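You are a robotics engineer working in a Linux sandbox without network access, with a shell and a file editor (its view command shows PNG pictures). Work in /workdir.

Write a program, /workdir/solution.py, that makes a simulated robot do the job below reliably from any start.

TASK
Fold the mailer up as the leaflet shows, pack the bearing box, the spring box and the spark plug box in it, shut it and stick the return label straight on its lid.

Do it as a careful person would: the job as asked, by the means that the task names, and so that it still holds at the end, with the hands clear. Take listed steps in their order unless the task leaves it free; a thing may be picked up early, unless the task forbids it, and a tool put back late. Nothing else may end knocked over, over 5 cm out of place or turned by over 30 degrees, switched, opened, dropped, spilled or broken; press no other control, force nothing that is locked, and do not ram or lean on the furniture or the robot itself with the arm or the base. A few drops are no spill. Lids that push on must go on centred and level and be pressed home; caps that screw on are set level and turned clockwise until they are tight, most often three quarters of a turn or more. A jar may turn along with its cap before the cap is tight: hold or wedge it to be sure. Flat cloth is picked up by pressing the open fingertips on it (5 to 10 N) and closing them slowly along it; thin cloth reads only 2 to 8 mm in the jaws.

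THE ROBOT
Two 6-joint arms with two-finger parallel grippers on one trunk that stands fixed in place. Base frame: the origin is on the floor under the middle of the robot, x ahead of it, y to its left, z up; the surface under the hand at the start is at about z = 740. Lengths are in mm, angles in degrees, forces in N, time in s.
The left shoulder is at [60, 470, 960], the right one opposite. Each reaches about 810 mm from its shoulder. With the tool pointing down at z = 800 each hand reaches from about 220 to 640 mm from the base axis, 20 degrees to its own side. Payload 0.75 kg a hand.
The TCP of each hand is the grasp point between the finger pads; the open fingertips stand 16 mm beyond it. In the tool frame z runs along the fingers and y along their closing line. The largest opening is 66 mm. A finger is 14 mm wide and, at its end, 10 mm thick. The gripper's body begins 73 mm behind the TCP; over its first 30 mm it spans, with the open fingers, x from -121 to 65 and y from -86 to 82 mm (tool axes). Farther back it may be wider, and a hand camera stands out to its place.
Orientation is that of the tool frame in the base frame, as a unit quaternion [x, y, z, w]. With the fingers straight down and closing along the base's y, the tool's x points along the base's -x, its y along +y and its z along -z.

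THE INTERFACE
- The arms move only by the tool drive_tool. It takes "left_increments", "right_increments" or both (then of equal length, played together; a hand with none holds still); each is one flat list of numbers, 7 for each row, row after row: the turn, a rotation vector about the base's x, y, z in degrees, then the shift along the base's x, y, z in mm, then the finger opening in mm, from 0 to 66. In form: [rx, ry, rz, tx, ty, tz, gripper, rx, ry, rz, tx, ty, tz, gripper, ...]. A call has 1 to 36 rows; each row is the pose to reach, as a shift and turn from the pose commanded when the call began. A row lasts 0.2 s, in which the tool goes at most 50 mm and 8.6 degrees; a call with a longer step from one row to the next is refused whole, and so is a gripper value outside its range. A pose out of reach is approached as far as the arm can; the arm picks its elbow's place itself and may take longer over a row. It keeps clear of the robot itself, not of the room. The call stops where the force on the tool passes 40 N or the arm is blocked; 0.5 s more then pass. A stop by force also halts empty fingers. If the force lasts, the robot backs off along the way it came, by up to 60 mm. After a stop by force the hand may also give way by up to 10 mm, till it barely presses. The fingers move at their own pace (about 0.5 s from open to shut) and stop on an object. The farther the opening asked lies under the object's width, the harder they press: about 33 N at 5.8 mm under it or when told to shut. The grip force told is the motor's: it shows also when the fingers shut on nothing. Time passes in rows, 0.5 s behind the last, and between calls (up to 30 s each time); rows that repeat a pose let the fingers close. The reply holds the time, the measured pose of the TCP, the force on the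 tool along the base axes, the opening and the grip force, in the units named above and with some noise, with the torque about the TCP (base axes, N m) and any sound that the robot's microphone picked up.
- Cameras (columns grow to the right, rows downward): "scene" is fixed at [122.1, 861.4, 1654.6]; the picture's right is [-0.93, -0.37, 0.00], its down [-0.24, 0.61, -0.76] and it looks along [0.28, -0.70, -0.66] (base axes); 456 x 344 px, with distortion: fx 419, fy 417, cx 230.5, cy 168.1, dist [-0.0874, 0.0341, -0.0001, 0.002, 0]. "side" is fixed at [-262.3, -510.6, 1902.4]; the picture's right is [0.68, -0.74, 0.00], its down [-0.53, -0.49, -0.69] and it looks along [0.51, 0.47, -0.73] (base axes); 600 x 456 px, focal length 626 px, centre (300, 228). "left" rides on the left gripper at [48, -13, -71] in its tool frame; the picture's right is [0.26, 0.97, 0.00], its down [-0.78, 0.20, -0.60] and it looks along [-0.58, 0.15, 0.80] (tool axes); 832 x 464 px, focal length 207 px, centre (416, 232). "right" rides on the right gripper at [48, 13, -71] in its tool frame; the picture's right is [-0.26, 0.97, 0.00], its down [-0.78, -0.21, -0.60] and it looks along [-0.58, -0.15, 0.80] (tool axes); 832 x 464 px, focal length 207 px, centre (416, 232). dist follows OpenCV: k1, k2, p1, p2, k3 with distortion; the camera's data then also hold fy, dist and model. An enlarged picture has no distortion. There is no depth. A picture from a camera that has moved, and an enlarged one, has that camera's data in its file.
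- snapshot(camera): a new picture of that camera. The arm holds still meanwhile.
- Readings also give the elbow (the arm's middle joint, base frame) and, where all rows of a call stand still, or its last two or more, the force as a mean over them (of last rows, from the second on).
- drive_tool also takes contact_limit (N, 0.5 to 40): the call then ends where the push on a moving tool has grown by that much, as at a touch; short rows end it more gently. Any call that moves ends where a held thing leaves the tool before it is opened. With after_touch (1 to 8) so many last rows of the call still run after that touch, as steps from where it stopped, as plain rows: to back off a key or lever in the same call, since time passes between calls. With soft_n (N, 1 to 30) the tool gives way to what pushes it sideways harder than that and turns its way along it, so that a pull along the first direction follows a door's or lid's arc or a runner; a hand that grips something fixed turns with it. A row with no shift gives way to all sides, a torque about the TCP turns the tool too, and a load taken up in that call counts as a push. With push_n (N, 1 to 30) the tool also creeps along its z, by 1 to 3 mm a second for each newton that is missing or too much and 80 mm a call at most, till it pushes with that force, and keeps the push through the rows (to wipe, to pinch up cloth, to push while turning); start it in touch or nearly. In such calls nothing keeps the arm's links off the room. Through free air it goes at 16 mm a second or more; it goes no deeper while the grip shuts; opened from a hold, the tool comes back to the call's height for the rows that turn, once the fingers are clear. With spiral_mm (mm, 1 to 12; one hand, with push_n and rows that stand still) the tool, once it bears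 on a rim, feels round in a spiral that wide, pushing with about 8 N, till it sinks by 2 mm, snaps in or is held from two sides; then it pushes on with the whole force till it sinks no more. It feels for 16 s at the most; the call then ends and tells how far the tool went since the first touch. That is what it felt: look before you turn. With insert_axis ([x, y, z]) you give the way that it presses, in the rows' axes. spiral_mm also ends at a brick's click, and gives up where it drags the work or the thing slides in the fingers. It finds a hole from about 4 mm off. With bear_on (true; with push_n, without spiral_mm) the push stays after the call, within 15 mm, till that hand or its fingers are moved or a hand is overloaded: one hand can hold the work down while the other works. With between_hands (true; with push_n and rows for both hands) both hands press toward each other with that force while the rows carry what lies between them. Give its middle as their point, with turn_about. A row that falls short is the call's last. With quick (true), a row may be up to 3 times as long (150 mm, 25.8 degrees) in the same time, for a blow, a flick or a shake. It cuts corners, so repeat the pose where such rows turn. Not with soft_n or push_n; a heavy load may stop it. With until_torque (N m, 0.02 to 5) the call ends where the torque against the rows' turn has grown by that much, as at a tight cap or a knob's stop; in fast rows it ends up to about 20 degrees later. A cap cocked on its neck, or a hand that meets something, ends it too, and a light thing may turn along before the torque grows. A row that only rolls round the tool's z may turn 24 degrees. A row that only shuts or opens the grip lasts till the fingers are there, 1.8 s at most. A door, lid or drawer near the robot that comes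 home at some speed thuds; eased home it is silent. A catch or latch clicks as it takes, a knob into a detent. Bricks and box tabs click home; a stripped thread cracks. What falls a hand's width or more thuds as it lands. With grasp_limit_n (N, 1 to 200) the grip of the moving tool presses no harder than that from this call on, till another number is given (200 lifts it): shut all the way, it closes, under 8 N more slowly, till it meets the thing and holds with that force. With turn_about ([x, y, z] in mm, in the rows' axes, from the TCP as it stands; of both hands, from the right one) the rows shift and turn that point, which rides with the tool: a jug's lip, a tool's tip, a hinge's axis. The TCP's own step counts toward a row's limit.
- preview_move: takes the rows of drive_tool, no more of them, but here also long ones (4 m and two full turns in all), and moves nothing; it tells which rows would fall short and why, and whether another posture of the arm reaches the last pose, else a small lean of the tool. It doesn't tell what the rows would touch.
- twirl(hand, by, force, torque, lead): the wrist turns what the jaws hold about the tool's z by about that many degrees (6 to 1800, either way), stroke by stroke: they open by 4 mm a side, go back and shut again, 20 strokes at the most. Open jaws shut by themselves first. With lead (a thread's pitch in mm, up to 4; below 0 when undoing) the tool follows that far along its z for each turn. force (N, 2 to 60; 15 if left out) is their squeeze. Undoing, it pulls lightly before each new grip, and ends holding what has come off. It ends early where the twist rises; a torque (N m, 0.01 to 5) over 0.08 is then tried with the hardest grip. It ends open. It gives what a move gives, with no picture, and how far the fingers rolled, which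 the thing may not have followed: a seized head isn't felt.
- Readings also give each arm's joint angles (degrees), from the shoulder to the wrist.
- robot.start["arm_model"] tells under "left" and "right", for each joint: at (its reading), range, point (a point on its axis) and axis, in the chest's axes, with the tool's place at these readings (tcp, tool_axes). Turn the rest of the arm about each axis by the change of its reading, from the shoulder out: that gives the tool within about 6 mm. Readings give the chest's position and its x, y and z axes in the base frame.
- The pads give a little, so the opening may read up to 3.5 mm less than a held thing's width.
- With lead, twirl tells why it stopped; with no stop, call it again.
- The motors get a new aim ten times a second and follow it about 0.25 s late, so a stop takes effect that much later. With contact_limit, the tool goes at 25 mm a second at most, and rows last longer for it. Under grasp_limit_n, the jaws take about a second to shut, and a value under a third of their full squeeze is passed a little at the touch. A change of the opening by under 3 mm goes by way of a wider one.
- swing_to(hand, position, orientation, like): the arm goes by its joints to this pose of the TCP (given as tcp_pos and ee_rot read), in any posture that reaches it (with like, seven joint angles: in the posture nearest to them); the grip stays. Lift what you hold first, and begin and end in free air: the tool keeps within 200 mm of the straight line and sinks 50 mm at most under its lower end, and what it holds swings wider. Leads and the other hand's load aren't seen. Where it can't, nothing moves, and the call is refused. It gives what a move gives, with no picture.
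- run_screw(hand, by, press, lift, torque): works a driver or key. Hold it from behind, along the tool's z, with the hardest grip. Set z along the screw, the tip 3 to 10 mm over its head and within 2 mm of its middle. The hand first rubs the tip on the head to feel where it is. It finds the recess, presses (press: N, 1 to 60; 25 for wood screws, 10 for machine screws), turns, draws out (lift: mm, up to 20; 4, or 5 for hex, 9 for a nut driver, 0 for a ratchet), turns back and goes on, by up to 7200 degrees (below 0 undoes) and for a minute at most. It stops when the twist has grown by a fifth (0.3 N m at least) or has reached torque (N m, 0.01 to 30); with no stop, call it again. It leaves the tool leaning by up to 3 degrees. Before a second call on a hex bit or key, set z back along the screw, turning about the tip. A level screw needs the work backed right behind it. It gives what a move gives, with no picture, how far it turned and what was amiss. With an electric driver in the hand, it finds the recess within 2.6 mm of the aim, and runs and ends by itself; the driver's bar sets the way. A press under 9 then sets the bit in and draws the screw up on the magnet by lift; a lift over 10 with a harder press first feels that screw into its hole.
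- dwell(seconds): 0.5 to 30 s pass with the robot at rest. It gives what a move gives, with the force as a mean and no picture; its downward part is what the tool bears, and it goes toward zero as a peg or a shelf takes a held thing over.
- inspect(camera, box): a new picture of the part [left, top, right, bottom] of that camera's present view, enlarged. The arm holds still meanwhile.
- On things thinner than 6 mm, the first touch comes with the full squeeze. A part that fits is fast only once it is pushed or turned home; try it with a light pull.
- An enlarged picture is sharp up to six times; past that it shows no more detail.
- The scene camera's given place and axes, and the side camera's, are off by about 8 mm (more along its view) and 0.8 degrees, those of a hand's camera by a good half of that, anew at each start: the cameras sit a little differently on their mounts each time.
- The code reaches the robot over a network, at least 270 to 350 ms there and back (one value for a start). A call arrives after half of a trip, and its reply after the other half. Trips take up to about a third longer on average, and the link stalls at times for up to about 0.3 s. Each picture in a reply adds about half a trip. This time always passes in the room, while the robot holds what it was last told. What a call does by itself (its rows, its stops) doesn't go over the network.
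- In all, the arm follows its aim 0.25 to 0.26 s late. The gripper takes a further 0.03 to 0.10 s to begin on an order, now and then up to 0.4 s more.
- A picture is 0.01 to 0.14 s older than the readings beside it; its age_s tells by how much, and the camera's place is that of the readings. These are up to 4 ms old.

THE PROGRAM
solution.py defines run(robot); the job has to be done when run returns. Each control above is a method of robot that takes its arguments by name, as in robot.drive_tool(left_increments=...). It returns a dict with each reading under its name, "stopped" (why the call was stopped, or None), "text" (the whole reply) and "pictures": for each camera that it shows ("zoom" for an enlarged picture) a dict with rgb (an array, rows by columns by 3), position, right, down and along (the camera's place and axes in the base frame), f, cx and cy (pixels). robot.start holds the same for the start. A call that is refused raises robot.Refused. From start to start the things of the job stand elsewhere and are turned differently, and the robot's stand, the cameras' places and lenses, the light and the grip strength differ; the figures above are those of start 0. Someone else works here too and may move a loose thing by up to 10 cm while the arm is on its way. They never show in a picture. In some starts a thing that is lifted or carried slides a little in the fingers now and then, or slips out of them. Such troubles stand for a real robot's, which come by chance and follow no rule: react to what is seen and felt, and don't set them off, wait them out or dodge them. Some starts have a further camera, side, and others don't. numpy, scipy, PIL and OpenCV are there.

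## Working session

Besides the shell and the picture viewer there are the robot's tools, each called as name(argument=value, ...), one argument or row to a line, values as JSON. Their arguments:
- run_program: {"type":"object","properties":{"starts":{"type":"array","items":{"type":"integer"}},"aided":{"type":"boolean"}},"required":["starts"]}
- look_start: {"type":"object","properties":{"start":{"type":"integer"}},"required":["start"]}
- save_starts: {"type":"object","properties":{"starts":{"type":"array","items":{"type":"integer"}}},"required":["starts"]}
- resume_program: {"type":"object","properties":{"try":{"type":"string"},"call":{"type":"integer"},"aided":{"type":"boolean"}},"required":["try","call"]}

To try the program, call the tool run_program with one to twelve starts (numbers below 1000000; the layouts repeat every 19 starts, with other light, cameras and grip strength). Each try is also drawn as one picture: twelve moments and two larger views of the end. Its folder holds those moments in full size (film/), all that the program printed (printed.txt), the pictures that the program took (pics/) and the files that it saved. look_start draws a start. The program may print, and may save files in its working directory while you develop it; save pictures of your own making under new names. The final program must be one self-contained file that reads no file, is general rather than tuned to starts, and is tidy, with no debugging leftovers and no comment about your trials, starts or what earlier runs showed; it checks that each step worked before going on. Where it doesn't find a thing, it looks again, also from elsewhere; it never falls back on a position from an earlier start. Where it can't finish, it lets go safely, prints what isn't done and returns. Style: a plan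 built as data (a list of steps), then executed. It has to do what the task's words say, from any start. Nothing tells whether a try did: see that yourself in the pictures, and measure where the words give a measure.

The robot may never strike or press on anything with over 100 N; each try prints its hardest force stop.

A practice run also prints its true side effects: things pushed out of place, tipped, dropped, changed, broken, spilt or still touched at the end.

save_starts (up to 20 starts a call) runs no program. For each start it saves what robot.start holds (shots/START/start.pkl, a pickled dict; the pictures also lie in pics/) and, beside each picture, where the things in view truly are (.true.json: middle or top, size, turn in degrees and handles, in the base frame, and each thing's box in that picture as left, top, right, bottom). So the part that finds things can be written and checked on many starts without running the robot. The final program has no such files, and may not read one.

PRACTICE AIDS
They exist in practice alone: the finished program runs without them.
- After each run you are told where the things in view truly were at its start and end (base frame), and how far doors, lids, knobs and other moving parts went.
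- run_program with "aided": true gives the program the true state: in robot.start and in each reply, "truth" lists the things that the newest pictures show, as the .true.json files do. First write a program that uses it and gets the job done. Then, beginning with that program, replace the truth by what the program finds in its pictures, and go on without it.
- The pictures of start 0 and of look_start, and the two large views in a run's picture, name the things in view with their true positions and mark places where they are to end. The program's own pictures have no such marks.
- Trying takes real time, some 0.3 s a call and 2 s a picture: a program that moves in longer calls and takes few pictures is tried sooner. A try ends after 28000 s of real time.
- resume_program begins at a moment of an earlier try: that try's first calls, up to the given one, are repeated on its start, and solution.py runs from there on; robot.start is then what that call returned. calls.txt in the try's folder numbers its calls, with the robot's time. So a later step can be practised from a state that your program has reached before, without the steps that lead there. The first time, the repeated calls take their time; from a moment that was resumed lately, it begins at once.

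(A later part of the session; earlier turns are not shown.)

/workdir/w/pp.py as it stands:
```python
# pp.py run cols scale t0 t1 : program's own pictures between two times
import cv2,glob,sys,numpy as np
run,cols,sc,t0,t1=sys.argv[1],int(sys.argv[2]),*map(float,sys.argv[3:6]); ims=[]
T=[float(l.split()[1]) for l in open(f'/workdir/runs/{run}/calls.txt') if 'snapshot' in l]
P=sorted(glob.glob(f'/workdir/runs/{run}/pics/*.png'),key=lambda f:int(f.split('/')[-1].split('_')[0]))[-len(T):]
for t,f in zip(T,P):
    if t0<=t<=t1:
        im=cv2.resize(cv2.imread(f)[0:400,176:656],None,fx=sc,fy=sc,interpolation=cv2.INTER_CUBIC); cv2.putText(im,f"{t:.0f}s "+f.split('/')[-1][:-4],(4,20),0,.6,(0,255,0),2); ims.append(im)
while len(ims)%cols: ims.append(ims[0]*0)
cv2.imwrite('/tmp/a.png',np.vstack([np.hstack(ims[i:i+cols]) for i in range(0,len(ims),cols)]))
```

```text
truly, parts that move: mailer right front ear turns from 90 (shut) to 0 (open) degrees: -0 at the start, -27.7 to 152.6 on the way, 89.5 at the end; mailer right outer wall turns from 90 (shut) to 0 (open) degrees: -0 at the start, -0 to 90.5 on the way, 89.6 at the end; mailer right wall top turns from 90 (shut) to 0 (open) degrees: 0 at the start, -0.3 to 99.6 on the way, 89.4 at the end; mailer left inner wall turns from 90 (shut) to 0 (open) degrees: 0 at the start, 0 to 99.7 on the way, 91.5 at the end; mailer left wall top turns from 90 (shut) to 0 (open) degrees: 0 at the start, -0.2 to 99.7 on the way, 87.9 at the end; mailer right inner wall turns from 90 (shut) to 0 (open) degrees: 0 at the start, 0 to 103.3 on the way, 89.9 at the end; mailer front wall turns from 90 (shut) to 0 (open) degrees: -0 at the start, -0 to 147.9 on the way, 90.2 at the end; mailer left front ear turns from 90 (shut) to 0 (open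) degrees: -0 at the start, -27.7 to 152.5 on the way, 89.5 at the end
The mailer is folded, packed, shut and labelled.
```

```bash
cd /workdir; cmp solution.py old/solution_088.py && cmp solution.py runs/089_start168/solution.py && echo same; cat w/ends.py; python3 w/ends.py 089
```

```text
same
import cv2,glob,sys,numpy as np
ims=[]
for d in sorted(glob.glob(f'/workdir/runs/{sys.argv[1]}_*'),key=lambda d:int(d.split('start')[1])):
    P=sorted(glob.glob(d+'/pics/*.png'),key=lambda f:int(f.split('/')[-1].split('_')[0]))
    top=cv2.imread(P[-1])[130:330,316:516]; R=[p for p in P if 'right' in p][-1]; side=cv2.imread(R)[60:260,316:516]
    im=cv2.resize(np.hstack([top,side]),None,fx=1.3,fy=1.3,interpolation=cv2.INTER_CUBIC); cv2.putText(im,d.split('start')[1],(4,20),0,.7,(0,255,0),2); ims.append(im)
while len(ims)%3: ims.append(ims[0]*0)
cv2.imwrite('/tmp/a.png',np.vstack([np.hstack(ims[i:i+3]) for i in range(0,len(ims),3)]))
```

View /tmp/a.png

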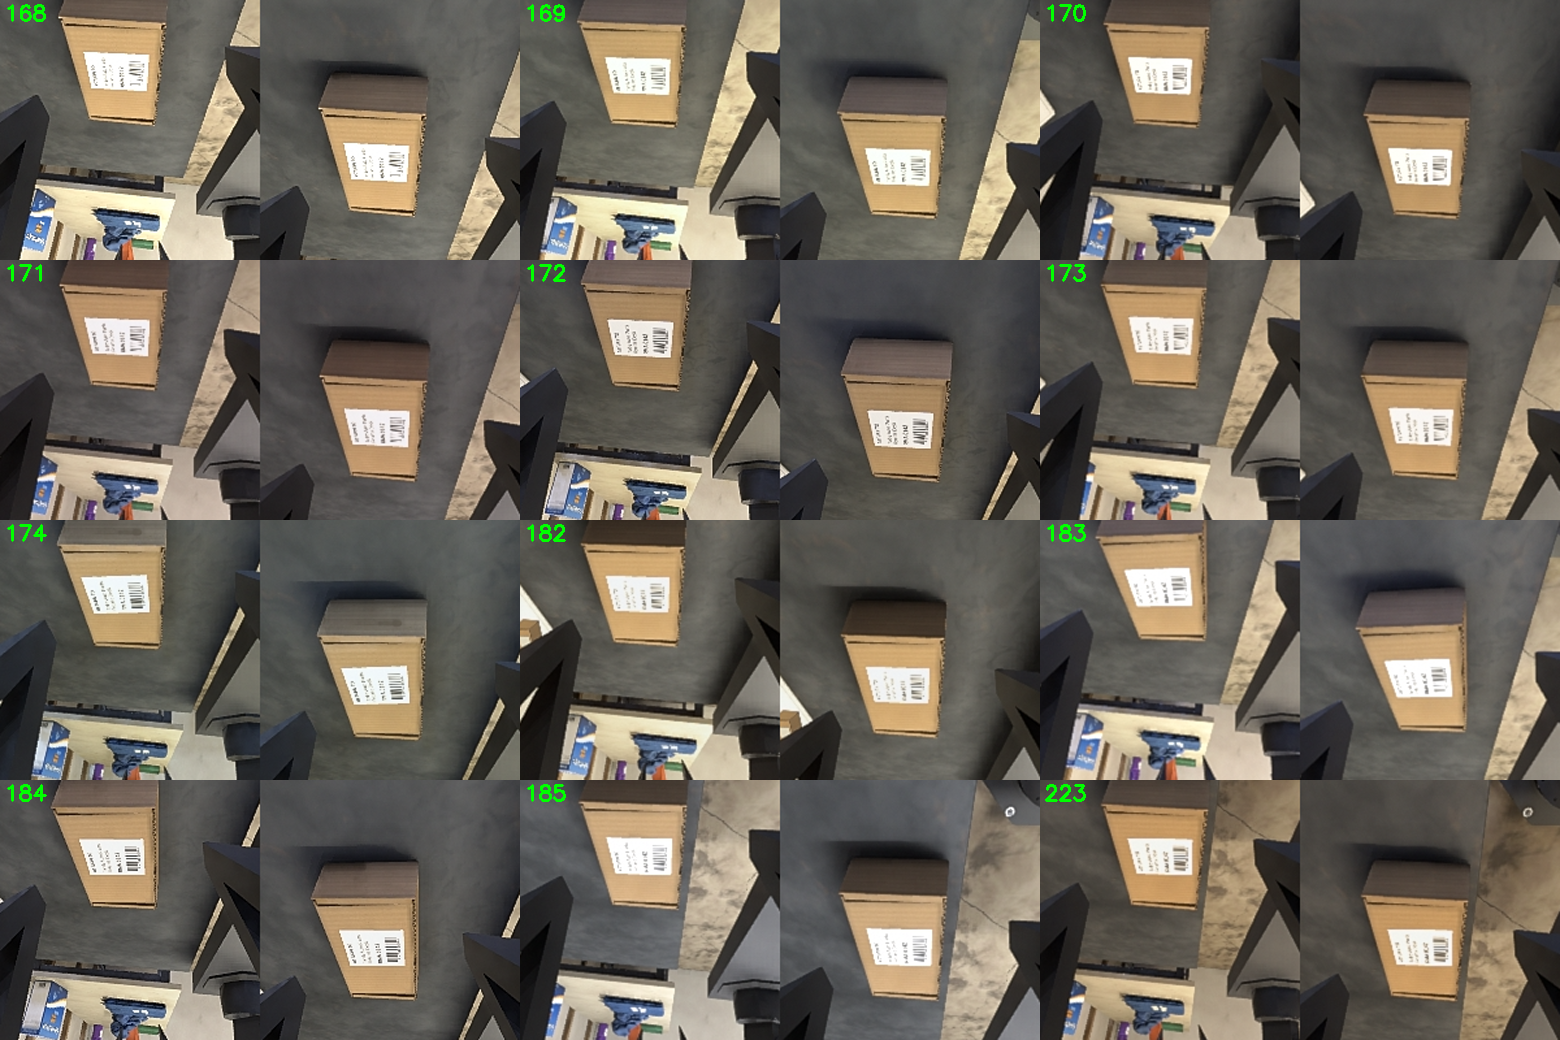

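```bash
cd /workdir; python3 w/pp.py 089_start182 4 0.7 1430 1560; grep -n "#" solution.py | head -20; grep -n "truth\|open(\|pickle\|import" solution.py; python3 -m pyflakes solution.py 2>&1 | head
```

```text
22:# ---------------------------------------------------------------- geometry
99:# ---------------------------------------------------------------- the arms
247:# ---------------------------------------------------------------- the mailer
331:# ---------------------------------------------------------------- moving
524:# ---------------------------------------------------------------- seeing
885:# ---------------------------------------------------------------- keeping track of things
1025:# ---------------------------------------------------------------- folding
1391:# ---------------------------------------------------------------- packing and shutting
1647:# ---------------------------------------------------------------- the label
1802:# ---------------------------------------------------------------- the plan
1:import copy
2:import functools
3:import itertools
4:import re
6:import cv2
7:import numpy as np
8:from scipy.optimize import least_squares
9:from scipy.spatial import ConvexHull
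10:from scipy.spatial.distance import cdist
11:from scipy.spatial.transform import Rotation
python3.13: No module named pyflakes
```

View /tmp/a.png

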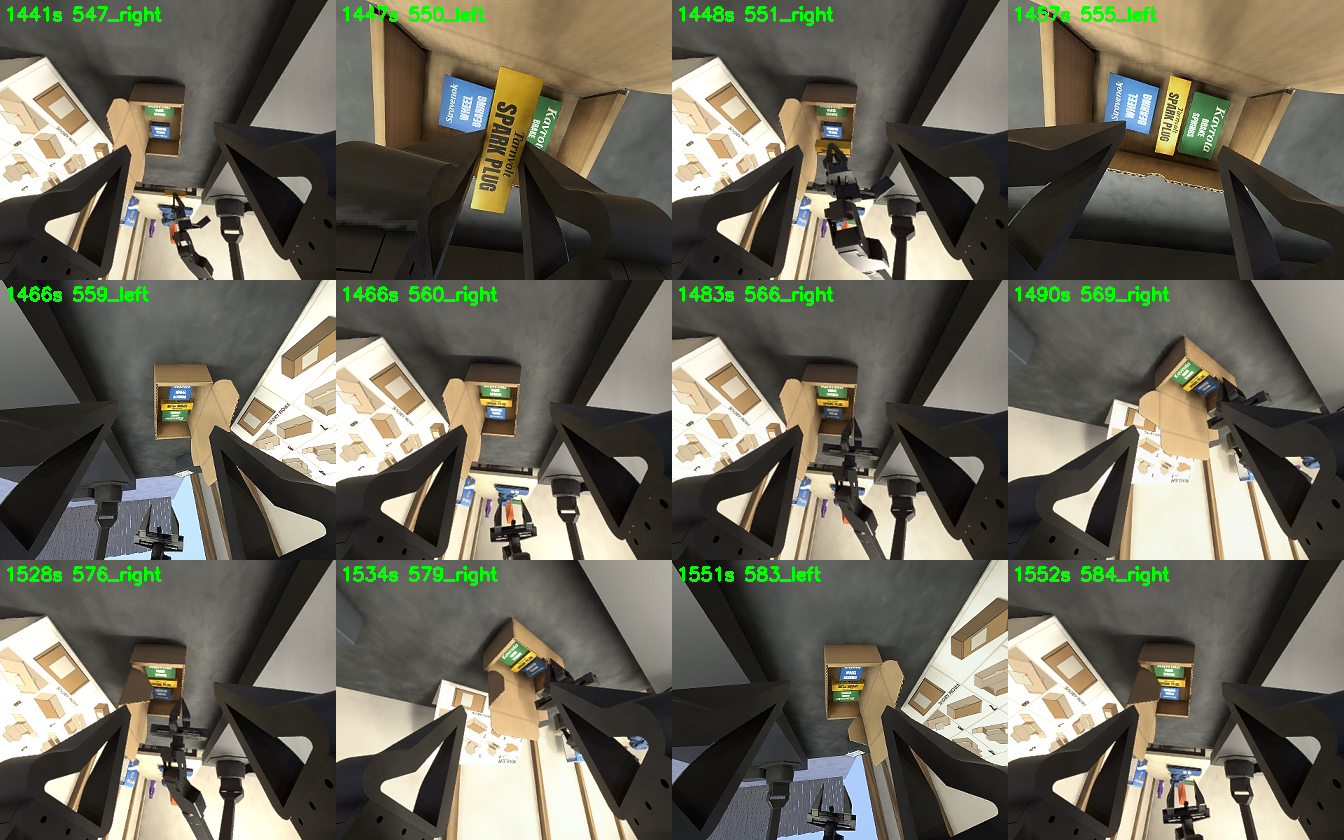

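run_program(
  starts=[175,176,177,178,179,180,181,186,187,189,220,242],
)

```text
start 175: the program ran to its end; ended at 1903 s after 594 calls; force stops 0; side effects: none; picture: runs/090_start175/film.png
truly, at the start (base frame, mm): mailer middle [346.0, 52.0, 741.0], turned -113.0 degrees; bearing box middle [511.0, 381.0, 749.0], turned 169.0 degrees; mailer inside top [349.0, 50.0, 743.0], turned -113.0 degrees; spring box middle [602.0, 275.0, 749.0], turned -28.0 degrees; spark plug box middle [310.0, 335.0, 751.0], turned -79.0 degrees; return label middle [436.0, -356.0, 815.0], turned -66.0 degrees; mailer right outer wall middle [293.0, -73.0, 741.0], turned to -0.0 degrees (shut 90.0, open 0.0); mailer right back ear middle [377.0, -97.0, 741.0], turned to 0.0 degrees (shut 90.0, open 0.0); mailer back wall middle [427.0, 17.0, 741.0], turned to -0.0 degrees (shut 90.0, open 0.0); mailer right wall top middle [279.0, -105.0, 741.0], turned to 0.0 degrees (shut 90.0, open 0.0); mailer left inner wall middle [426.0, 240.0, 741.0], turned to 0.0 degrees (shut 90.0, open 0.0); mailer right front ear middle [217.0, -29.0, 741.0], turned to -0.0 degrees (shut 90.0, open 0.0); mailer front wall middle [265.0, 86.0, 741.0], turned to 0.0 degrees (shut 90.0, open 0.0); mailer right inner wall middle [266.0, -136.0, 741.0], turned to 0.0 degrees (shut 90.0, open 0.0); mailer right lid wing middle [461.0, -123.0, 741.0], turned to 0.0 degrees (shut 90.0, open 0.0); mailer lid middle [506.0, -17.0, 741.0], turned to -0.0 degrees (shut 90.0, open 0.0)
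truly, at the end (base frame, mm): mailer middle [356.0, 28.0, 741.0], turned -89.0 degrees; bearing box middle [360.0, 73.0, 752.0], turned -89.0 degrees; mailer inside top [360.0, 28.0, 743.0], turned -89.0 degrees; spring box middle [360.0, -17.0, 752.0], turned 1.0 degrees; spark plug box middle [362.0, 23.0, 754.0], turned 1.0 degrees; return label middle [356.0, 7.0, 804.0], turned -90.0 degrees; label feeder middle [475.0, -339.0, 777.0], turned -66.0 degrees; mailer left wall top middle [354.0, 128.0, 804.0], turned to 90.8 degrees (shut 90.0, open 0.0); mailer left back ear middle [385.0, 128.0, 771.0], turned to 89.5 degrees (shut 90.0, open 0.0); mailer left outer wall middle [354.0, 131.0, 773.0], turned to 89.6 degrees (shut 90.0, open 0.0); mailer left lid wing middle [355.0, 119.0, 779.0], turned to 92.0 degrees (shut 90.0, open 0.0); mailer left inner wall middle [355.0, 124.0, 773.0], turned to 88.5 degrees (shut 90.0, open 0.0); mailer right wall top middle [358.0, -73.0, 804.0], turned to 90.8 degrees (shut 90.0, open 0.0); mailer left front ear middle [322.0, 127.0, 772.0], turned to 89.5 degrees (shut 90.0, open 0.0); mailer right back ear middle [389.0, -72.0, 771.0], turned to 89.5 degrees (shut 90.0, open 0.0); mailer right outer wall middle [358.0, -76.0, 773.0], turned to 89.6 degrees (shut 90.0, open 0.0)
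truly, parts that move: mailer right outer wall turns from 90 (shut) to 0 (open) degrees: -0 at the start, -0 to 90.4 on the way, 89.6 at the end; mailer right back ear turns from 90 (shut) to 0 (open) degrees: 0 at the start, -37.7 to 153.4 on the way, 89.5 at the end; mailer back wall turns from 90 (shut) to 0 (open) degrees: -0 at the start, -0 to 150.5 on the way, 91.2 at the end; mailer right wall top turns from 90 (shut) to 0 (open) degrees: 0 at the start, -0.2 to 99.8 on the way, 90.8 at the end; mailer left inner wall turns from 90 (shut) to 0 (open) degrees: 0 at the start, 0 to 100 on the way, 88.5 at the end; mailer right front ear turns from 90 (shut) to 0 (open) degrees: -0 at the start, -24.1 to 152.9 on the way, 89.5 at the end; mailer front wall turns from 90 (shut) to 0 (open) degrees: 0 at the start, 0 to 146.7 on the way, 89 at the end; mailer right inner wall turns from 90 (shut) to 0 (open) degrees: 0 at the start, 0 to 100.4 on the way, 88.6 at the end
The mailer is folded, packed, shut and labelled.

start 176: the program ran to its end; ended at 1963 s after 628 calls; force stops 0; side effects: none; picture: runs/090_start176/film.png
truly, at the start (base frame, mm): mailer middle [465.0, 20.0, 741.0], turned 106.0 degrees; bearing box middle [551.0, 372.0, 749.0], turned -24.0 degrees; mailer inside top [461.0, 19.0, 743.0], turned 106.0 degrees; spring box middle [332.0, 302.0, 749.0], turned 6.0 degrees; spark plug box middle [670.0, 286.0, 751.0], turned -102.0 degrees; return label middle [440.0, -383.0, 815.0], turned -73.0 degrees; mailer lid middle [297.0, -27.0, 741.0], turned to -0.0 degrees (shut 90.0, open 0.0); mailer tuck flap middle [217.0, -50.0, 741.0], turned to -0.0 degrees (shut 90.0, open 0.0); mailer back wall middle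 [380.0, -4.0, 741.0], turned to -0.0 degrees (shut 90.0, open 0.0); mailer left lid wing middle [328.0, -138.0, 741.0], turned to 0.0 degrees (shut 90.0, open 0.0); mailer right back ear middle [348.0, 117.0, 741.0], turned to 0.0 degrees (shut 90.0, open 0.0); mailer right lid wing middle [265.0, 84.0, 741.0], turned to 0.0 degrees (shut 90.0, open 0.0); mailer right inner wall middle [410.0, 216.0, 741.0], turned to 0.0 degrees (shut 90.0, open 0.0); mailer right wall top middle [419.0, 183.0, 741.0], turned to 0.0 degrees (shut 90.0, open 0.0); mailer right outer wall middle [428.0, 150.0, 741.0], turned to -0.0 degrees (shut 90.0, open 0.0); mailer left back ear middle [415.0, -124.0, 741.0], turned to 0.0 degrees (shut 90.0, open 0.0)
truly, at the end (base frame, mm): mailer middle [363.0, 15.0, 741.0], turned -92.0 degrees; bearing box middle [367.0, 60.0, 752.0], turned -92.0 degrees; mailer inside top [367.0, 15.0, 743.0], turned -92.0 degrees; spring box middle [365.0, -31.0, 752.0], turned 176.0 degrees; spark plug box middle [366.0, 9.0, 754.0], turned -3.0 degrees; return label middle [362.0, -7.0, 804.0], turned -93.0 degrees; label feeder middle [481.0, -371.0, 777.0], turned -73.0 degrees; mailer left wall top middle [366.0, 115.0, 805.0], turned to 89.9 degrees (shut 90.0, open 0.0); mailer left back ear middle [397.0, 114.0, 771.0], turned to 89.5 degrees (shut 90.0, open 0.0); mailer left outer wall middle [366.0, 118.0, 773.0], turned to 89.6 degrees (shut 90.0, open 0.0); mailer right wall top middle [359.0, -85.0, 805.0], turned to 89.3 degrees (shut 90.0, open 0.0); mailer left lid wing middle [367.0, 105.0, 779.0], turned to 93.7 degrees (shut 90.0, open 0.0); mailer left inner wall middle [366.0, 111.0, 774.0], turned to 89.5 degrees (shut 90.0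, open 0.0); mailer left front ear middle [334.0, 116.0, 772.0], turned to 89.5 degrees (shut 90.0, open 0.0); mailer right back ear middle [390.0, -86.0, 771.0], turned to 89.5 degrees (shut 90.0, open 0.0); mailer right outer wall middle [359.0, -88.0, 773.0], turned to 89.6 degrees (shut 90.0, open 0.0)
truly, parts that move: mailer lid turns from 90 (shut) to 0 (open) degrees: -0 at the start, -3.8 to 91.4 on the way, 91.2 at the end; mailer tuck flap turns from 90 (shut) to 0 (open) degrees: -0 at the start, -0.1 to 125.8 on the way, 88.4 at the end; mailer back wall turns from 90 (shut) to 0 (open) degrees: -0 at the start, -0.1 to 149 on the way, 91.2 at the end; mailer left lid wing turns from 90 (shut) to 0 (open) degrees: 0 at the start, 0 to 156.7 on the way, 93.7 at the end; mailer right back ear turns from 90 (shut) to 0 (open) degrees: 0 at the start, -31.6 to 148.3 on the way, 89.5 at the end; mailer right lid wing turns from 90 (shut) to 0 (open) degrees: 0 at the start, -0.1 to 161.6 on the way, 94.7 at the end; mailer right inner wall turns from 90 (shut) to 0 (open) degrees: 0 at the start, 0 to 99.7 on the way, 90.1 at the end; mailer right wall top turns from 90 (shut) to 0 (open) degrees: 0 at the start, -0.2 to 100 on the way, 89.3 at the end
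The mailer is folded, packed, shut and labelled.

start 177: the program ran to its end; ended at 1934 s after 615 calls; force stops 0; side effects: none; picture: runs/090_start177/film.png
truly, at the start (base frame, mm): mailer middle [350.0, 54.0, 741.0], turned -74.0 degrees; bearing box middle [527.0, 413.0, 749.0], turned 84.0 degrees; mailer inside top [354.0, 55.0, 743.0], turned -74.0 degrees; spring box middle [377.0, 371.0, 749.0], turned 9.0 degrees; spark plug box middle [436.0, 281.0, 751.0], turned -114.0 degrees; return label middle [469.0, -239.0, 815.0], turned -91.0 degrees; mailer right outer wall middle [389.0, -76.0, 741.0], turned to -0.0 degrees (shut 90.0, open 0.0); mailer right front ear middle [303.0, -91.0, 741.0], turned to -0.0 degrees (shut 90.0, open 0.0); mailer right wall top middle [398.0, -109.0, 741.0], turned to 0.0 degrees (shut 90.0, open 0.0); mailer right inner wall middle [408.0, -142.0, 741.0], turned to 0.0 degrees (shut 90.0, open 0.0); mailer front wall middle [266.0, 29.0, 741.0], turned to 0.0 degrees (shut 90.0, open 0.0); mailer right back ear middle [469.0, -42.0, 741.0], turned to 0.0 degrees (shut 90.0, open 0.0); mailer back wall middle [435.0, 79.0, 741.0], turned to -0.0 degrees (shut 90.0, open 0.0); mailer right lid wing middle [551.0, -7.0, 741.0], turned to 0.0 degrees (shut 90.0, open 0.0); label feeder middle [512.0, -240.0, 777.0], turned -91.0 degrees; mailer lid middle [518.0, 103.0, 741.0], turned to -0.0 degrees (shut 90.0, open 0.0)
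truly, at the end (base frame, mm): mailer middle [366.0, 80.0, 741.0], turned -87.0 degrees; bearing box middle [370.0, 127.0, 752.0], turned -178.0 degrees; mailer inside top [370.0, 80.0, 743.0], turned -87.0 degrees; spring box middle [376.0, 34.0, 752.0], turned -177.0 degrees; spark plug box middle [373.0, 74.0, 754.0], turned -177.0 degrees; return label middle [368.0, 60.0, 804.0], turned -85.0 degrees; mailer left wall top middle [362.0, 180.0, 805.0], turned to 89.4 degrees (shut 90.0, open 0.0); label feeder middle [512.0, -240.0, 777.0], turned -91.0 degrees; mailer left back ear middle [393.0, 181.0, 771.0], turned to 89.5 degrees (shut 90.0, open 0.0); mailer left outer wall middle [362.0, 183.0, 773.0], turned to 89.6 degrees (shut 90.0, open 0.0); mailer left lid wing middle [363.0, 170.0, 779.0], turned to 92.8 degrees (shut 90.0, open 0.0); mailer left inner wall middle [362.0, 176.0, 774.0], turned to 90.0 degrees (shut 90.0, open 0.0); mailer left front ear middle [330.0, 178.0, 772.0], turned to 89.5 degrees (shut 90.0, open 0.0); mailer lid middle [367.0, 80.0, 802.0], turned to 91.2 degrees (shut 90.0, open 0.0); mailer back wall middle [422.0, 82.0, 773.0], turned to 91.2 degrees (shut 90.0, open 0.0); mailer tuck flap middle [313.0, 77.0, 772.0], turned to 88.4 degrees (shut 90.0, open 0.0)
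truly, parts that move: mailer right outer wall turns from 90 (shut) to 0 (open) degrees: -0 at the start, -0 to 90.5 on the way, 89.6 at the end; mailer right front ear turns from 90 (shut) to 0 (open) degrees: -0 at the start, -24 to 151.9 on the way, 89.5 at the end; mailer right wall top turns from 90 (shut) to 0 (open) degrees: 0 at the start, -0.3 to 99.4 on the way, 90 at the end; mailer right inner wall turns from 90 (shut) to 0 (open) degrees: 0 at the start, 0 to 100.6 on the way, 89.4 at the end; mailer front wall turns from 90 (shut) to 0 (open) degrees: 0 at the start, 0 to 146.7 on the way, 89.1 at the end; mailer right back ear turns from 90 (shut) to 0 (open) degrees: 0 at the start, -32.3 to 155.5 on the way, 89.5 at the end; mailer back wall turns from 90 (shut) to 0 (open) degrees: -0 at the start, -0 to 149.2 on the way, 91.2 at the end; mailer right lid wing turns from 90 (shut) to 0 (open) degrees: 0 at the start, 0 to 160.5 on the way, 95.6 at the end
The mailer is folded, packed, shut and labelled.

start 178: the program ran to its end; ended at 1941 s after 638 calls; force stops 0; side effects: none; picture: runs/090_start178/film.png
truly, at the start (base frame, mm): mailer middle [341.0, -58.0, 741.0], turned -72.0 degrees; bearing box middle [378.0, 350.0, 749.0], turned 80.0 degrees; mailer inside top [345.0, -56.0, 743.0], turned -72.0 degrees; spring box middle [603.0, 205.0, 749.0], turned -155.0 degrees; spark plug box middle [318.0, 221.0, 751.0], turned 16.0 degrees; return label middle [500.0, -309.0, 815.0], turned -90.0 degrees; mailer front wall middle [258.0, -85.0, 741.0], turned to 0.0 degrees (shut 90.0, open 0.0); mailer back wall middle [425.0, -30.0, 741.0], turned to -0.0 degrees (shut 90.0, open 0.0); mailer right outer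 wall middle [384.0, -186.0, 741.0], turned to -0.0 degrees (shut 90.0, open 0.0); mailer right front ear middle [298.0, -204.0, 741.0], turned to -0.0 degrees (shut 90.0, open 0.0); mailer right back ear middle [463.0, -149.0, 741.0], turned to 0.0 degrees (shut 90.0, open 0.0); mailer right wall top middle [395.0, -219.0, 741.0], turned to 0.0 degrees (shut 90.0, open 0.0); mailer left outer wall middle [298.0, 70.0, 741.0], turned to -0.0 degrees (shut 90.0, open 0.0); mailer left front ear middle [219.0, 34.0, 741.0], turned to -0.0 degrees (shut 90.0, open 0.0); mailer left back ear middle [384.0, 88.0, 741.0], turned to 0.0 degrees (shut 90.0, open 0.0); mailer lid middle [506.0, -3.0, 741.0], turned to -0.0 degrees (shut 90.0, open 0.0)
truly, at the end (base frame, mm): mailer middle [364.0, 27.0, 741.0], turned -90.0 degrees; bearing box middle [366.0, 72.0, 752.0], turned -90.0 degrees; mailer inside top [368.0, 27.0, 743.0], turned -90.0 degrees; spring box middle [364.0, -19.0, 752.0], turned 179.0 degrees; spark plug box middle [368.0, 23.0, 754.0], turned -180.0 degrees; return label middle [361.0, 7.0, 804.0], turned -90.0 degrees; label feeder middle [543.0, -309.0, 777.0], turned -90.0 degrees; mailer left wall top middle [364.0, 127.0, 804.0], turned to 90.7 degrees (shut 90.0, open 0.0); mailer left back ear middle [395.0, 127.0, 772.0], turned to 89.5 degrees (shut 90.0, open 0.0); mailer left outer wall middle [364.0, 131.0, 773.0], turned to 89.6 degrees (shut 90.0, open 0.0); mailer left lid wing middle [366.0, 117.0, 779.0], turned to 94.5 degrees (shut 90.0, open 0.0); mailer left inner wall middle [364.0, 123.0, 773.0], turned to 88.6 degrees (shut 90.0, open 0.0); mailer right wall top middle [363.0, -73.0, 805.0], turned to 90.0 degrees (shut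 90.0, open 0.0); mailer left front ear middle [332.0, 127.0, 772.0], turned to 89.5 degrees (shut 90.0, open 0.0); mailer right back ear middle [395.0, -73.0, 772.0], turned to 89.5 degrees (shut 90.0, open 0.0); mailer right outer wall middle [363.0, -76.0, 773.0], turned to 89.6 degrees (shut 90.0, open 0.0)
truly, parts that move: mailer front wall turns from 90 (shut) to 0 (open) degrees: 0 at the start, 0 to 146.2 on the way, 90.2 at the end; mailer back wall turns from 90 (shut) to 0 (open) degrees: -0 at the start, -0 to 149 on the way, 90.3 at the end; mailer right outer wall turns from 90 (shut) to 0 (open) degrees: -0 at the start, -0 to 90.5 on the way, 89.6 at the end; mailer right front ear turns from 90 (shut) to 0 (open) degrees: -0 at the start, -22.8 to 152.5 on the way, 89.5 at the end; mailer right back ear turns from 90 (shut) to 0 (open) degrees: 0 at the start, -31.5 to 155.6 on the way, 89.5 at the end; mailer right wall top turns from 90 (shut) to 0 (open) degrees: 0 at the start, -0.3 to 99.2 on the way, 90 at the end; mailer left outer wall turns from 90 (shut) to 0 (open) degrees: -0 at the start, -0 to 90.5 on the way, 89.6 at the end; mailer left front ear turns from 90 (shut) to 0 (open) degrees: -0 at the start, -22.8 to 151.9 on the way, 89.5 at the end
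The mailer is folded, packed, shut and labelled.

start 179: the program ran to its end; ended at 1867 s after 595 calls; force stops 0; side effects: none; picture: runs/090_start179/film.png
truly, at the start (base frame, mm): mailer middle [330.0, 39.0, 741.0], turned -86.0 degrees; bearing box middle [405.0, 373.0, 749.0], turned -7.0 degrees; mailer inside top [334.0, 39.0, 743.0], turned -86.0 degrees; spring box middle [446.0, 529.0, 749.0], turned 154.0 degrees; spark plug box middle [295.0, 346.0, 751.0], turned 39.0 degrees; return label middle [451.0, -312.0, 815.0], turned -82.0 degrees; mailer front wall middle [243.0, 32.0, 741.0], turned to -0.0 degrees (shut 90.0, open 0.0); mailer left inner wall middle [315.0, 242.0, 741.0], turned to 0.0 degrees (shut 90.0, open 0.0); mailer right front ear middle [253.0, -92.0, 741.0], turned to -0.0 degrees (shut 90.0, open 0.0); mailer right outer wall middle [341.0, -96.0, 741.0], turned to -0.0 degrees (shut 90.0, open 0.0); mailer left wall top middle [317.0, 208.0, 741.0], turned to 0.0 degrees (shut 90.0, open 0.0); mailer right wall top middle [343.0, -131.0, 741.0], turned to 0.0 degrees (shut 90.0, open 0.0); mailer back wall middle [418.0, 46.0, 741.0], turned to -0.0 degrees (shut 90.0, open 0.0); mailer left outer wall middle [320.0, 173.0, 741.0], turned to -0.0 degrees (shut 90.0, open 0.0); mailer right back ear middle [426.0, -79.0, 741.0], turned to 0.0 degrees (shut 90.0, open 0.0); mailer left back ear middle [407.0, 170.0, 741.0], turned to 0.0 degrees (shut 90.0, open 0.0)
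truly, at the end (base frame, mm): mailer middle [355.0, 28.0, 741.0], turned -87.0 degrees; bearing box middle [359.0, 75.0, 752.0], turned -178.0 degrees; mailer inside top [359.0, 28.0, 743.0], turned -87.0 degrees; spring box middle [362.0, -21.0, 752.0], turned -177.0 degrees; spark plug box middle [361.0, 22.0, 754.0], turned 2.0 degrees; return label middle [354.0, 5.0, 804.0], turned -87.0 degrees; label feeder middle [493.0, -307.0, 777.0], turned -82.0 degrees; mailer left wall top middle [350.0, 128.0, 805.0], turned to 88.5 degrees (shut 90.0, open 0.0); mailer left back ear middle [381.0, 129.0, 771.0], turned to 89.5 degrees (shut 90.0, open 0.0); mailer left outer wall middle [350.0, 131.0, 773.0], turned to 89.6 degrees (shut 90.0, open 0.0); mailer left lid wing middle [352.0, 119.0, 779.0], turned to 92.4 degrees (shut 90.0, open 0.0); mailer left inner wall middle [350.0, 124.0, 774.0], turned to 90.8 degrees (shut 90.0, open 0.0); mailer right wall top middle [360.0, -72.0, 805.0], turned to 86.3 degrees (shut 90.0, open 0.0); mailer left front ear middle [318.0, 126.0, 772.0], turned to 89.5 degrees (shut 90.0, open 0.0); mailer right back ear middle [391.0, -71.0, 771.0], turned to 89.5 degrees (shut 90.0, open 0.0); mailer right outer wall middle [360.0, -76.0, 773.0], turned to 89.6 degrees (shut 90.0, open 0.0)
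truly, parts that move: mailer front wall turns from 90 (shut) to 0 (open) degrees: -0 at the start, -0 to 145.2 on the way, 89.1 at the end; mailer left inner wall turns from 90 (shut) to 0 (open) degrees: 0 at the start, 0 to 99.8 on the way, 90.8 at the end; mailer right front ear turns from 90 (shut) to 0 (open) degrees: -0 at the start, -20 to 152 on the way, 89.5 at the end; mailer right outer wall turns from 90 (shut) to 0 (open) degrees: -0 at the start, -0 to 90.4 on the way, 89.6 at the end; mailer left wall top turns from 90 (shut) to 0 (open) degrees: 0 at the start, -0.1 to 99.6 on the way, 88.5 at the end; mailer right wall top turns from 90 (shut) to 0 (open) degrees: 0 at the start, -0.2 to 100 on the way, 86.3 at the end; mailer back wall turns from 90 (shut) to 0 (open) degrees: -0 at the start, -0 to 150.8 on the way, 91.2 at the end; mailer left outer wall turns from 90 (shut) to 0 (open) degrees: -0 at the start, -0 to 90.4 on the way, 89.6 at the end
The mailer is folded, packed, shut and labelled.

start 180: the program ran to its end; ended at 1836 s after 596 calls; force stops 0; side effects: none; picture: runs/090_start180/film.png
truly, at the start (base frame, mm): mailer middle [279.0, 47.0, 741.0], turned -91.0 degrees; bearing box middle [337.0, 500.0, 749.0], turned 116.0 degrees; mailer inside top [283.0, 47.0, 743.0], turned -91.0 degrees; spring box middle [511.0, 237.0, 749.0], turned -91.0 degrees; spark plug box middle [479.0, 423.0, 751.0], turned 7.0 degrees; return label middle [451.0, -361.0, 815.0], turned -86.0 degrees; mailer back wall middle [367.0, 45.0, 741.0], turned to -0.0 degrees (shut 90.0, open 0.0); mailer right back ear middle [364.0, -80.0, 741.0], turned to 0.0 degrees (shut 90.0, open 0.0); mailer right outer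 wall middle [277.0, -88.0, 741.0], turned to -0.0 degrees (shut 90.0, open 0.0); mailer lid middle [454.0, 44.0, 741.0], turned to -0.0 degrees (shut 90.0, open 0.0); mailer right lid wing middle [452.0, -71.0, 741.0], turned to 0.0 degrees (shut 90.0, open 0.0); mailer right wall top middle [277.0, -123.0, 741.0], turned to 0.0 degrees (shut 90.0, open 0.0); mailer right inner wall middle [276.0, -157.0, 741.0], turned to 0.0 degrees (shut 90.0, open 0.0); mailer front wall middle [192.0, 48.0, 741.0], turned to -0.0 degrees (shut 90.0, open 0.0); mailer right front ear middle [191.0, -77.0, 741.0], turned to -0.0 degrees (shut 90.0, open 0.0); mailer left back ear middle [368.0, 170.0, 741.0], turned to 0.0 degrees (shut 90.0, open 0.0)
truly, at the end (base frame, mm): mailer middle [359.0, 20.0, 741.0], turned -89.0 degrees; bearing box middle [360.0, 67.0, 752.0], turned 2.0 degrees; mailer inside top [363.0, 20.0, 743.0], turned -89.0 degrees; spring box middle [365.0, -26.0, 752.0], turned -178.0 degrees; spark plug box middle [365.0, 16.0, 754.0], turned -178.0 degrees; return label middle [359.0, -1.0, 804.0], turned -89.0 degrees; label feeder middle [494.0, -358.0, 777.0], turned -86.0 degrees; mailer left wall top middle [356.0, 120.0, 804.0], turned to 91.4 degrees (shut 90.0, open 0.0); mailer left back ear middle [387.0, 121.0, 771.0], turned to 89.5 degrees (shut 90.0, open 0.0); mailer left outer wall middle [356.0, 123.0, 773.0], turned to 89.6 degrees (shut 90.0, open 0.0); mailer left lid wing middle [357.0, 111.0, 779.0], turned to 91.9 degrees (shut 90.0, open 0.0); mailer right wall top middle [361.0, -80.0, 805.0], turned to 86.9 degrees (shut 90.0, open 0.0); mailer left inner wall middle [356.0, 116.0, 773.0], turned to 87.9 degrees (shut 90.0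, open 0.0); mailer left front ear middle [324.0, 119.0, 772.0], turned to 89.5 degrees (shut 90.0, open 0.0); mailer right back ear middle [392.0, -80.0, 771.0], turned to 89.5 degrees (shut 90.0, open 0.0); mailer right outer wall middle [361.0, -84.0, 773.0], turned to 89.6 degrees (shut 90.0, open 0.0)
truly, parts that move: mailer back wall turns from 90 (shut) to 0 (open) degrees: -0 at the start, -0 to 148.5 on the way, 91.2 at the end; mailer right back ear turns from 90 (shut) to 0 (open) degrees: 0 at the start, -29.2 to 151.7 on the way, 89.5 at the end; mailer right outer wall turns from 90 (shut) to 0 (open) degrees: -0 at the start, -0 to 90.4 on the way, 89.6 at the end; mailer lid turns from 90 (shut) to 0 (open) degrees: -0 at the start, -3.7 to 91.3 on the way, 91.2 at the end; mailer right lid wing turns from 90 (shut) to 0 (open) degrees: 0 at the start, 0 to 159.2 on the way, 95.1 at the end; mailer right wall top turns from 90 (shut) to 0 (open) degrees: 0 at the start, -0.2 to 99.7 on the way, 86.9 at the end; mailer right inner wall turns from 90 (shut) to 0 (open) degrees: 0 at the start, 0 to 102.6 on the way, 92.5 at the end; mailer front wall turns from 90 (shut) to 0 (open) degrees: -0 at the start, -0 to 146.2 on the way, 89.1 at the end
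The mailer is folded, packed, shut and labelled.

start 181: the program ran to its end; ended at 1861 s after 611 calls; force stops 1, the hardest at 40 N; side effects: none; picture: runs/090_start181/film.png
truly, at the start (base frame, mm): mailer middle [357.0, -96.0, 741.0], turned -59.0 degrees; bearing box middle [501.0, 156.0, 749.0], turned 104.0 degrees; mailer inside top [360.0, -94.0, 743.0], turned -59.0 degrees; spring box middle [437.0, 379.0, 749.0], turned 136.0 degrees; spark plug box middle [444.0, 259.0, 751.0], turned 20.0 degrees; return label middle [602.0, -296.0, 815.0], turned -93.0 degrees; mailer front wall middle [282.0, -142.0, 741.0], turned to 0.0 degrees (shut 90.0, open 0.0); mailer back wall middle [432.0, -51.0, 741.0], turned to -0.0 degrees (shut 90.0, open 0.0); mailer right front ear middle [347.0, -248.0, 741.0], turned to -0.0 degrees (shut 90.0, open 0.0); mailer right outer wall middle [427.0, -212.0, 741.0], turned to -0.0 degrees (shut 90.0, open 0.0); mailer left front ear middle [218.0, -34.0, 741.0], turned to -0.0 degrees (shut 90.0, open 0.0); mailer left outer wall middle [287.0, 19.0, 741.0], turned to -0.0 degrees (shut 90.0, open 0.0); mailer right wall top middle [445.0, -241.0, 741.0], turned to 0.0 degrees (shut 90.0, open 0.0); mailer right back ear middle [496.0, -158.0, 741.0], turned to 0.0 degrees (shut 90.0, open 0.0); mailer left back ear middle [366.0, 56.0, 741.0], turned to 0.0 degrees (shut 90.0, open 0.0); mailer left wall top middle [269.0, 49.0, 741.0], turned to 0.0 degrees (shut 90.0, open 0.0)
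truly, at the end (base frame, mm): mailer middle [360.0, 20.0, 741.0], turned -89.0 degrees; bearing box middle [361.0, 65.0, 752.0], turned -180.0 degrees; mailer inside top [364.0, 20.0, 743.0], turned -89.0 degrees; spring box middle [365.0, -25.0, 752.0], turned -179.0 degrees; spark plug box middle [364.0, 15.0, 754.0], turned -179.0 degrees; return label middle [357.0, 0.0, 804.0], turned -90.0 degrees; mailer left wall top middle [359.0, 120.0, 805.0], turned to 90.3 degrees (shut 90.0, open 0.0); label feeder middle [645.0, -299.0, 777.0], turned -93.0 degrees; mailer left back ear middle [391.0, 120.0, 772.0], turned to 89.5 degrees (shut 90.0, open 0.0); mailer left outer wall middle [359.0, 123.0, 773.0], turned to 89.6 degrees (shut 90.0, open 0.0); mailer left lid wing middle [362.0, 110.0, 779.0], turned to 94.1 degrees (shut 90.0, open 0.0); mailer right wall top middle [361.0, -80.0, 804.0], turned to 90.7 degrees (shut 90.0, open 0.0); mailer left inner wall middle [359.0, 116.0, 773.0], turned to 89.0 degrees (shut 90.0, open 0.0); mailer left front ear middle [328.0, 120.0, 771.0], turned to 89.5 degrees (shut 90.0, open 0.0); mailer right back ear middle [393.0, -80.0, 772.0], turned to 89.5 degrees (shut 90.0, open 0.0); mailer right outer wall middle [361.0, -84.0, 773.0], turned to 89.6 degrees (shut 90.0, open 0.0)
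truly, parts that move: mailer front wall turns from 90 (shut) to 0 (open) degrees: 0 at the start, 0 to 145.1 on the way, 90.6 at the end; mailer back wall turns from 90 (shut) to 0 (open) degrees: -0 at the start, -0 to 146.5 on the way, 89.9 at the end; mailer right front ear turns from 90 (shut) to 0 (open) degrees: -0 at the start, -19.6 to 152.5 on the way, 89.5 at the end; mailer right outer wall turns from 90 (shut) to 0 (open) degrees: -0 at the start, -0 to 90.5 on the way, 89.6 at the end; mailer left front ear turns from 90 (shut) to 0 (open) degrees: -0 at the start, -19.6 to 151.7 on the way, 89.5 at the end; mailer left outer wall turns from 90 (shut) to 0 (open) degrees: -0 at the start, -0 to 90.5 on the way, 89.6 at the end; mailer right wall top turns from 90 (shut) to 0 (open) degrees: 0 at the start, -0.3 to 98 on the way, 90.7 at the end; mailer right back ear turns from 90 (shut) to 0 (open) degrees: 0 at the start, -24.3 to 151.9 on the way, 89.5 at the end
175 s, lay the blank square: stopped in row 15 (right hand): the force on the tool passed its limit at 40 N (the readings are from after the stop); the commanded pose is now the measured one
The mailer is folded, packed, shut and labelled.

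start 186: the program ran to its end; ended at 1937 s after 618 calls; force stops 0; side effects: none; picture: runs/090_start186/film.png
truly, at the start (base frame, mm): mailer middle [443.0, -13.0, 741.0], turned 72.0 degrees; bearing box middle [290.0, 376.0, 749.0], turned 149.0 degrees; mailer inside top [439.0, -11.0, 743.0], turned 72.0 degrees; spring box middle [511.0, 294.0, 749.0], turned -65.0 degrees; spark plug box middle [377.0, 242.0, 751.0], turned 160.0 degrees; return label middle [596.0, -289.0, 815.0], turned -100.0 degrees; mailer left back ear middle [321.0, -104.0, 741.0], turned to 0.0 degrees (shut 90.0, open 0.0); mailer left outer wall middle [400.0, -141.0, 741.0], turned to -0.0 degrees (shut 90.0, open 0.0); mailer left wall top middle [389.0, -174.0, 741.0], turned to 0.0 degrees (shut 90.0, open 0.0); mailer left lid wing middle [241.0, -67.0, 741.0], turned to 0.0 degrees (shut 90.0, open 0.0); mailer back wall middle [359.0, 15.0, 741.0], turned to -0.0 degrees (shut 90.0, open 0.0); mailer left inner wall middle [379.0, -207.0, 741.0], turned to 0.0 degrees (shut 90.0, open 0.0); mailer lid middle [277.0, 42.0, 741.0], turned to -0.0 degrees (shut 90.0, open 0.0); mailer left front ear middle [486.0, -159.0, 741.0], turned to -0.0 degrees (shut 90.0, open 0.0); mailer front wall middle [526.0, -40.0, 741.0], turned to 0.0 degrees (shut 90.0, open 0.0); mailer tuck flap middle [199.0, 68.0, 741.0], turned to -0.0 degrees (shut 90.0, open 0.0)
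truly, at the end (base frame, mm): mailer middle [355.0, 18.0, 741.0], turned -90.0 degrees; bearing box middle [358.0, 62.0, 752.0], turned -1.0 degrees; mailer inside top [359.0, 18.0, 743.0], turned -90.0 degrees; spring box middle [359.0, -28.0, 752.0], turned 0.0 degrees; spark plug box middle [361.0, 13.0, 754.0], turned 180.0 degrees; return label middle [354.0, -5.0, 804.0], turned -89.0 degrees; mailer left wall top middle [354.0, 118.0, 804.0], turned to 92.1 degrees (shut 90.0, open 0.0); label feeder middle [638.0, -297.0, 777.0], turned -100.0 degrees; mailer left back ear middle [385.0, 118.0, 771.0], turned to 89.5 degrees (shut 90.0, open 0.0); mailer right wall top middle [355.0, -82.0, 805.0], turned to 89.5 degrees (shut 90.0, open 0.0); mailer left outer wall middle [354.0, 121.0, 773.0], turned to 89.6 degrees (shut 90.0, open 0.0); mailer left lid wing middle [355.0, 109.0, 779.0], turned to 91.4 degrees (shut 90.0, open 0.0); mailer left inner wall middle [354.0, 114.0, 773.0], turned to 87.3 degrees (shut 90.0, open 0.0); mailer left front ear middle [322.0, 118.0, 772.0], turned to 89.5 degrees (shut 90.0, open 0.0); mailer right back ear middle [386.0, -82.0, 771.0], turned to 89.5 degrees (shut 90.0, open 0.0); mailer right outer wall middle [355.0, -86.0, 773.0], turned to 89.6 degrees (shut 90.0, open 0.0)
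truly, parts that move: mailer left back ear turns from 90 (shut) to 0 (open) degrees: 0 at the start, -37.3 to 152.6 on the way, 89.5 at the end; mailer left outer wall turns from 90 (shut) to 0 (open) degrees: -0 at the start, -0 to 90.5 on the way, 89.6 at the end; mailer left wall top turns from 90 (shut) to 0 (open) degrees: 0 at the start, 0 to 99.9 on the way, 92.1 at the end; mailer left lid wing turns from 90 (shut) to 0 (open) degrees: 0 at the start, 0 to 153.1 on the way, 91.4 at the end; mailer back wall turns from 90 (shut) to 0 (open) degrees: -0 at the start, -0 to 150.4 on the way, 91.2 at the end; mailer left inner wall turns from 90 (shut) to 0 (open) degrees: 0 at the start, 0 to 99.9 on the way, 87.3 at the end; mailer lid turns from 90 (shut) to 0 (open) degrees: -0 at the start, -3.2 to 91.2 on the way, 91.2 at the end; mailer left front ear turns from 90 (shut) to 0 (open) degrees: -0 at the start, -24.3 to 152.7 on the way, 89.5 at the end
The mailer is folded, packed, shut and labelled.

start 187: the program ran to its end; ended at 2017 s after 654 calls; force stops 1, the hardest at 40 N; side effects: none; picture: runs/090_start187/film.png
truly, at the start (base frame, mm): mailer middle [350.0, -137.0, 741.0], turned -94.0 degrees; bearing box middle [463.0, 213.0, 749.0], turned 100.0 degrees; mailer inside top [354.0, -137.0, 743.0], turned -94.0 degrees; spring box middle [658.0, 266.0, 749.0], turned 122.0 degrees; spark plug box middle [309.0, 340.0, 751.0], turned -133.0 degrees; return label middle [480.0, -356.0, 815.0], turned -91.0 degrees; mailer front wall middle [262.0, -131.0, 741.0], turned to 0.0 degrees (shut 90.0, open 0.0); mailer back wall middle [438.0, -143.0, 741.0], turned to -0.0 degrees (shut 90.0, open 0.0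); mailer right outer wall middle [341.0, -272.0, 741.0], turned to -0.0 degrees (shut 90.0, open 0.0); mailer right front ear middle [255.0, -256.0, 741.0], turned to -0.0 degrees (shut 90.0, open 0.0); mailer left outer wall middle [358.0, -2.0, 741.0], turned to -0.0 degrees (shut 90.0, open 0.0); mailer left front ear middle [271.0, -7.0, 741.0], turned to -0.0 degrees (shut 90.0, open 0.0); mailer right back ear middle [428.0, -267.0, 741.0], turned to 0.0 degrees (shut 90.0, open 0.0); mailer right wall top middle [339.0, -306.0, 741.0], turned to 0.0 degrees (shut 90.0, open 0.0); mailer left back ear middle [444.0, -18.0, 741.0], turned to 0.0 degrees (shut 90.0, open 0.0); mailer left wall top middle [361.0, 33.0, 741.0], turned to 0.0 degrees (shut 90.0, open 0.0)
truly, at the end (base frame, mm): mailer middle [374.0, 20.0, 741.0], turned -92.0 degrees; bearing box middle [378.0, 66.0, 752.0], turned 179.0 degrees; mailer inside top [378.0, 20.0, 743.0], turned -92.0 degrees; spring box middle [375.0, -27.0, 752.0], turned 178.0 degrees; spark plug box middle [377.0, 14.0, 754.0], turned -1.0 degrees; return label middle [367.0, -1.0, 804.0], turned -92.0 degrees; label feeder middle [523.0, -357.0, 777.0], turned -91.0 degrees; mailer left wall top middle [377.0, 120.0, 804.0], turned to 90.4 degrees (shut 90.0, open 0.0); mailer left back ear middle [408.0, 119.0, 771.0], turned to 89.5 degrees (shut 90.0, open 0.0); mailer left outer wall middle [377.0, 124.0, 773.0], turned to 89.6 degrees (shut 90.0, open 0.0); mailer left lid wing middle [378.0, 110.0, 779.0], turned to 95.6 degrees (shut 90.0, open 0.0); mailer left inner wall middle [377.0, 117.0, 773.0], turned to 88.9 degrees (shut 90.0, open 0.0); mailer right wall top middle [370.0, -80.0, 805.0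], turned to 90.0 degrees (shut 90.0, open 0.0); mailer left front ear middle [346.0, 121.0, 772.0], turned to 89.5 degrees (shut 90.0, open 0.0); mailer right back ear middle [401.0, -81.0, 771.0], turned to 89.5 degrees (shut 90.0, open 0.0); mailer right outer wall middle [370.0, -83.0, 773.0], turned to 89.6 degrees (shut 90.0, open 0.0)
truly, parts that move: mailer front wall turns from 90 (shut) to 0 (open) degrees: 0 at the start, 0 to 147.3 on the way, 89.7 at the end; mailer back wall turns from 90 (shut) to 0 (open) degrees: -0 at the start, -0 to 148.3 on the way, 90.7 at the end; mailer right outer wall turns from 90 (shut) to 0 (open) degrees: -0 at the start, -0 to 90.4 on the way, 89.6 at the end; mailer right front ear turns from 90 (shut) to 0 (open) degrees: -0 at the start, -25.7 to 152.5 on the way, 89.5 at the end; mailer left outer wall turns from 90 (shut) to 0 (open) degrees: -0 at the start, -0 to 90.5 on the way, 89.6 at the end; mailer left front ear turns from 90 (shut) to 0 (open) degrees: -0 at the start, -25.7 to 152.2 on the way, 89.5 at the end; mailer right back ear turns from 90 (shut) to 0 (open) degrees: 0 at the start, -28.4 to 151.9 on the way, 89.5 at the end; mailer right wall top turns from 90 (shut) to 0 (open) degrees: 0 at the start, -0.2 to 99.7 on the way, 90 at the end
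420 s, lift the front edge: stopped in row 18 (left hand): the force on the tool passed its limit at 40 N (the readings are from after the stop); the commanded pose is now the measured one
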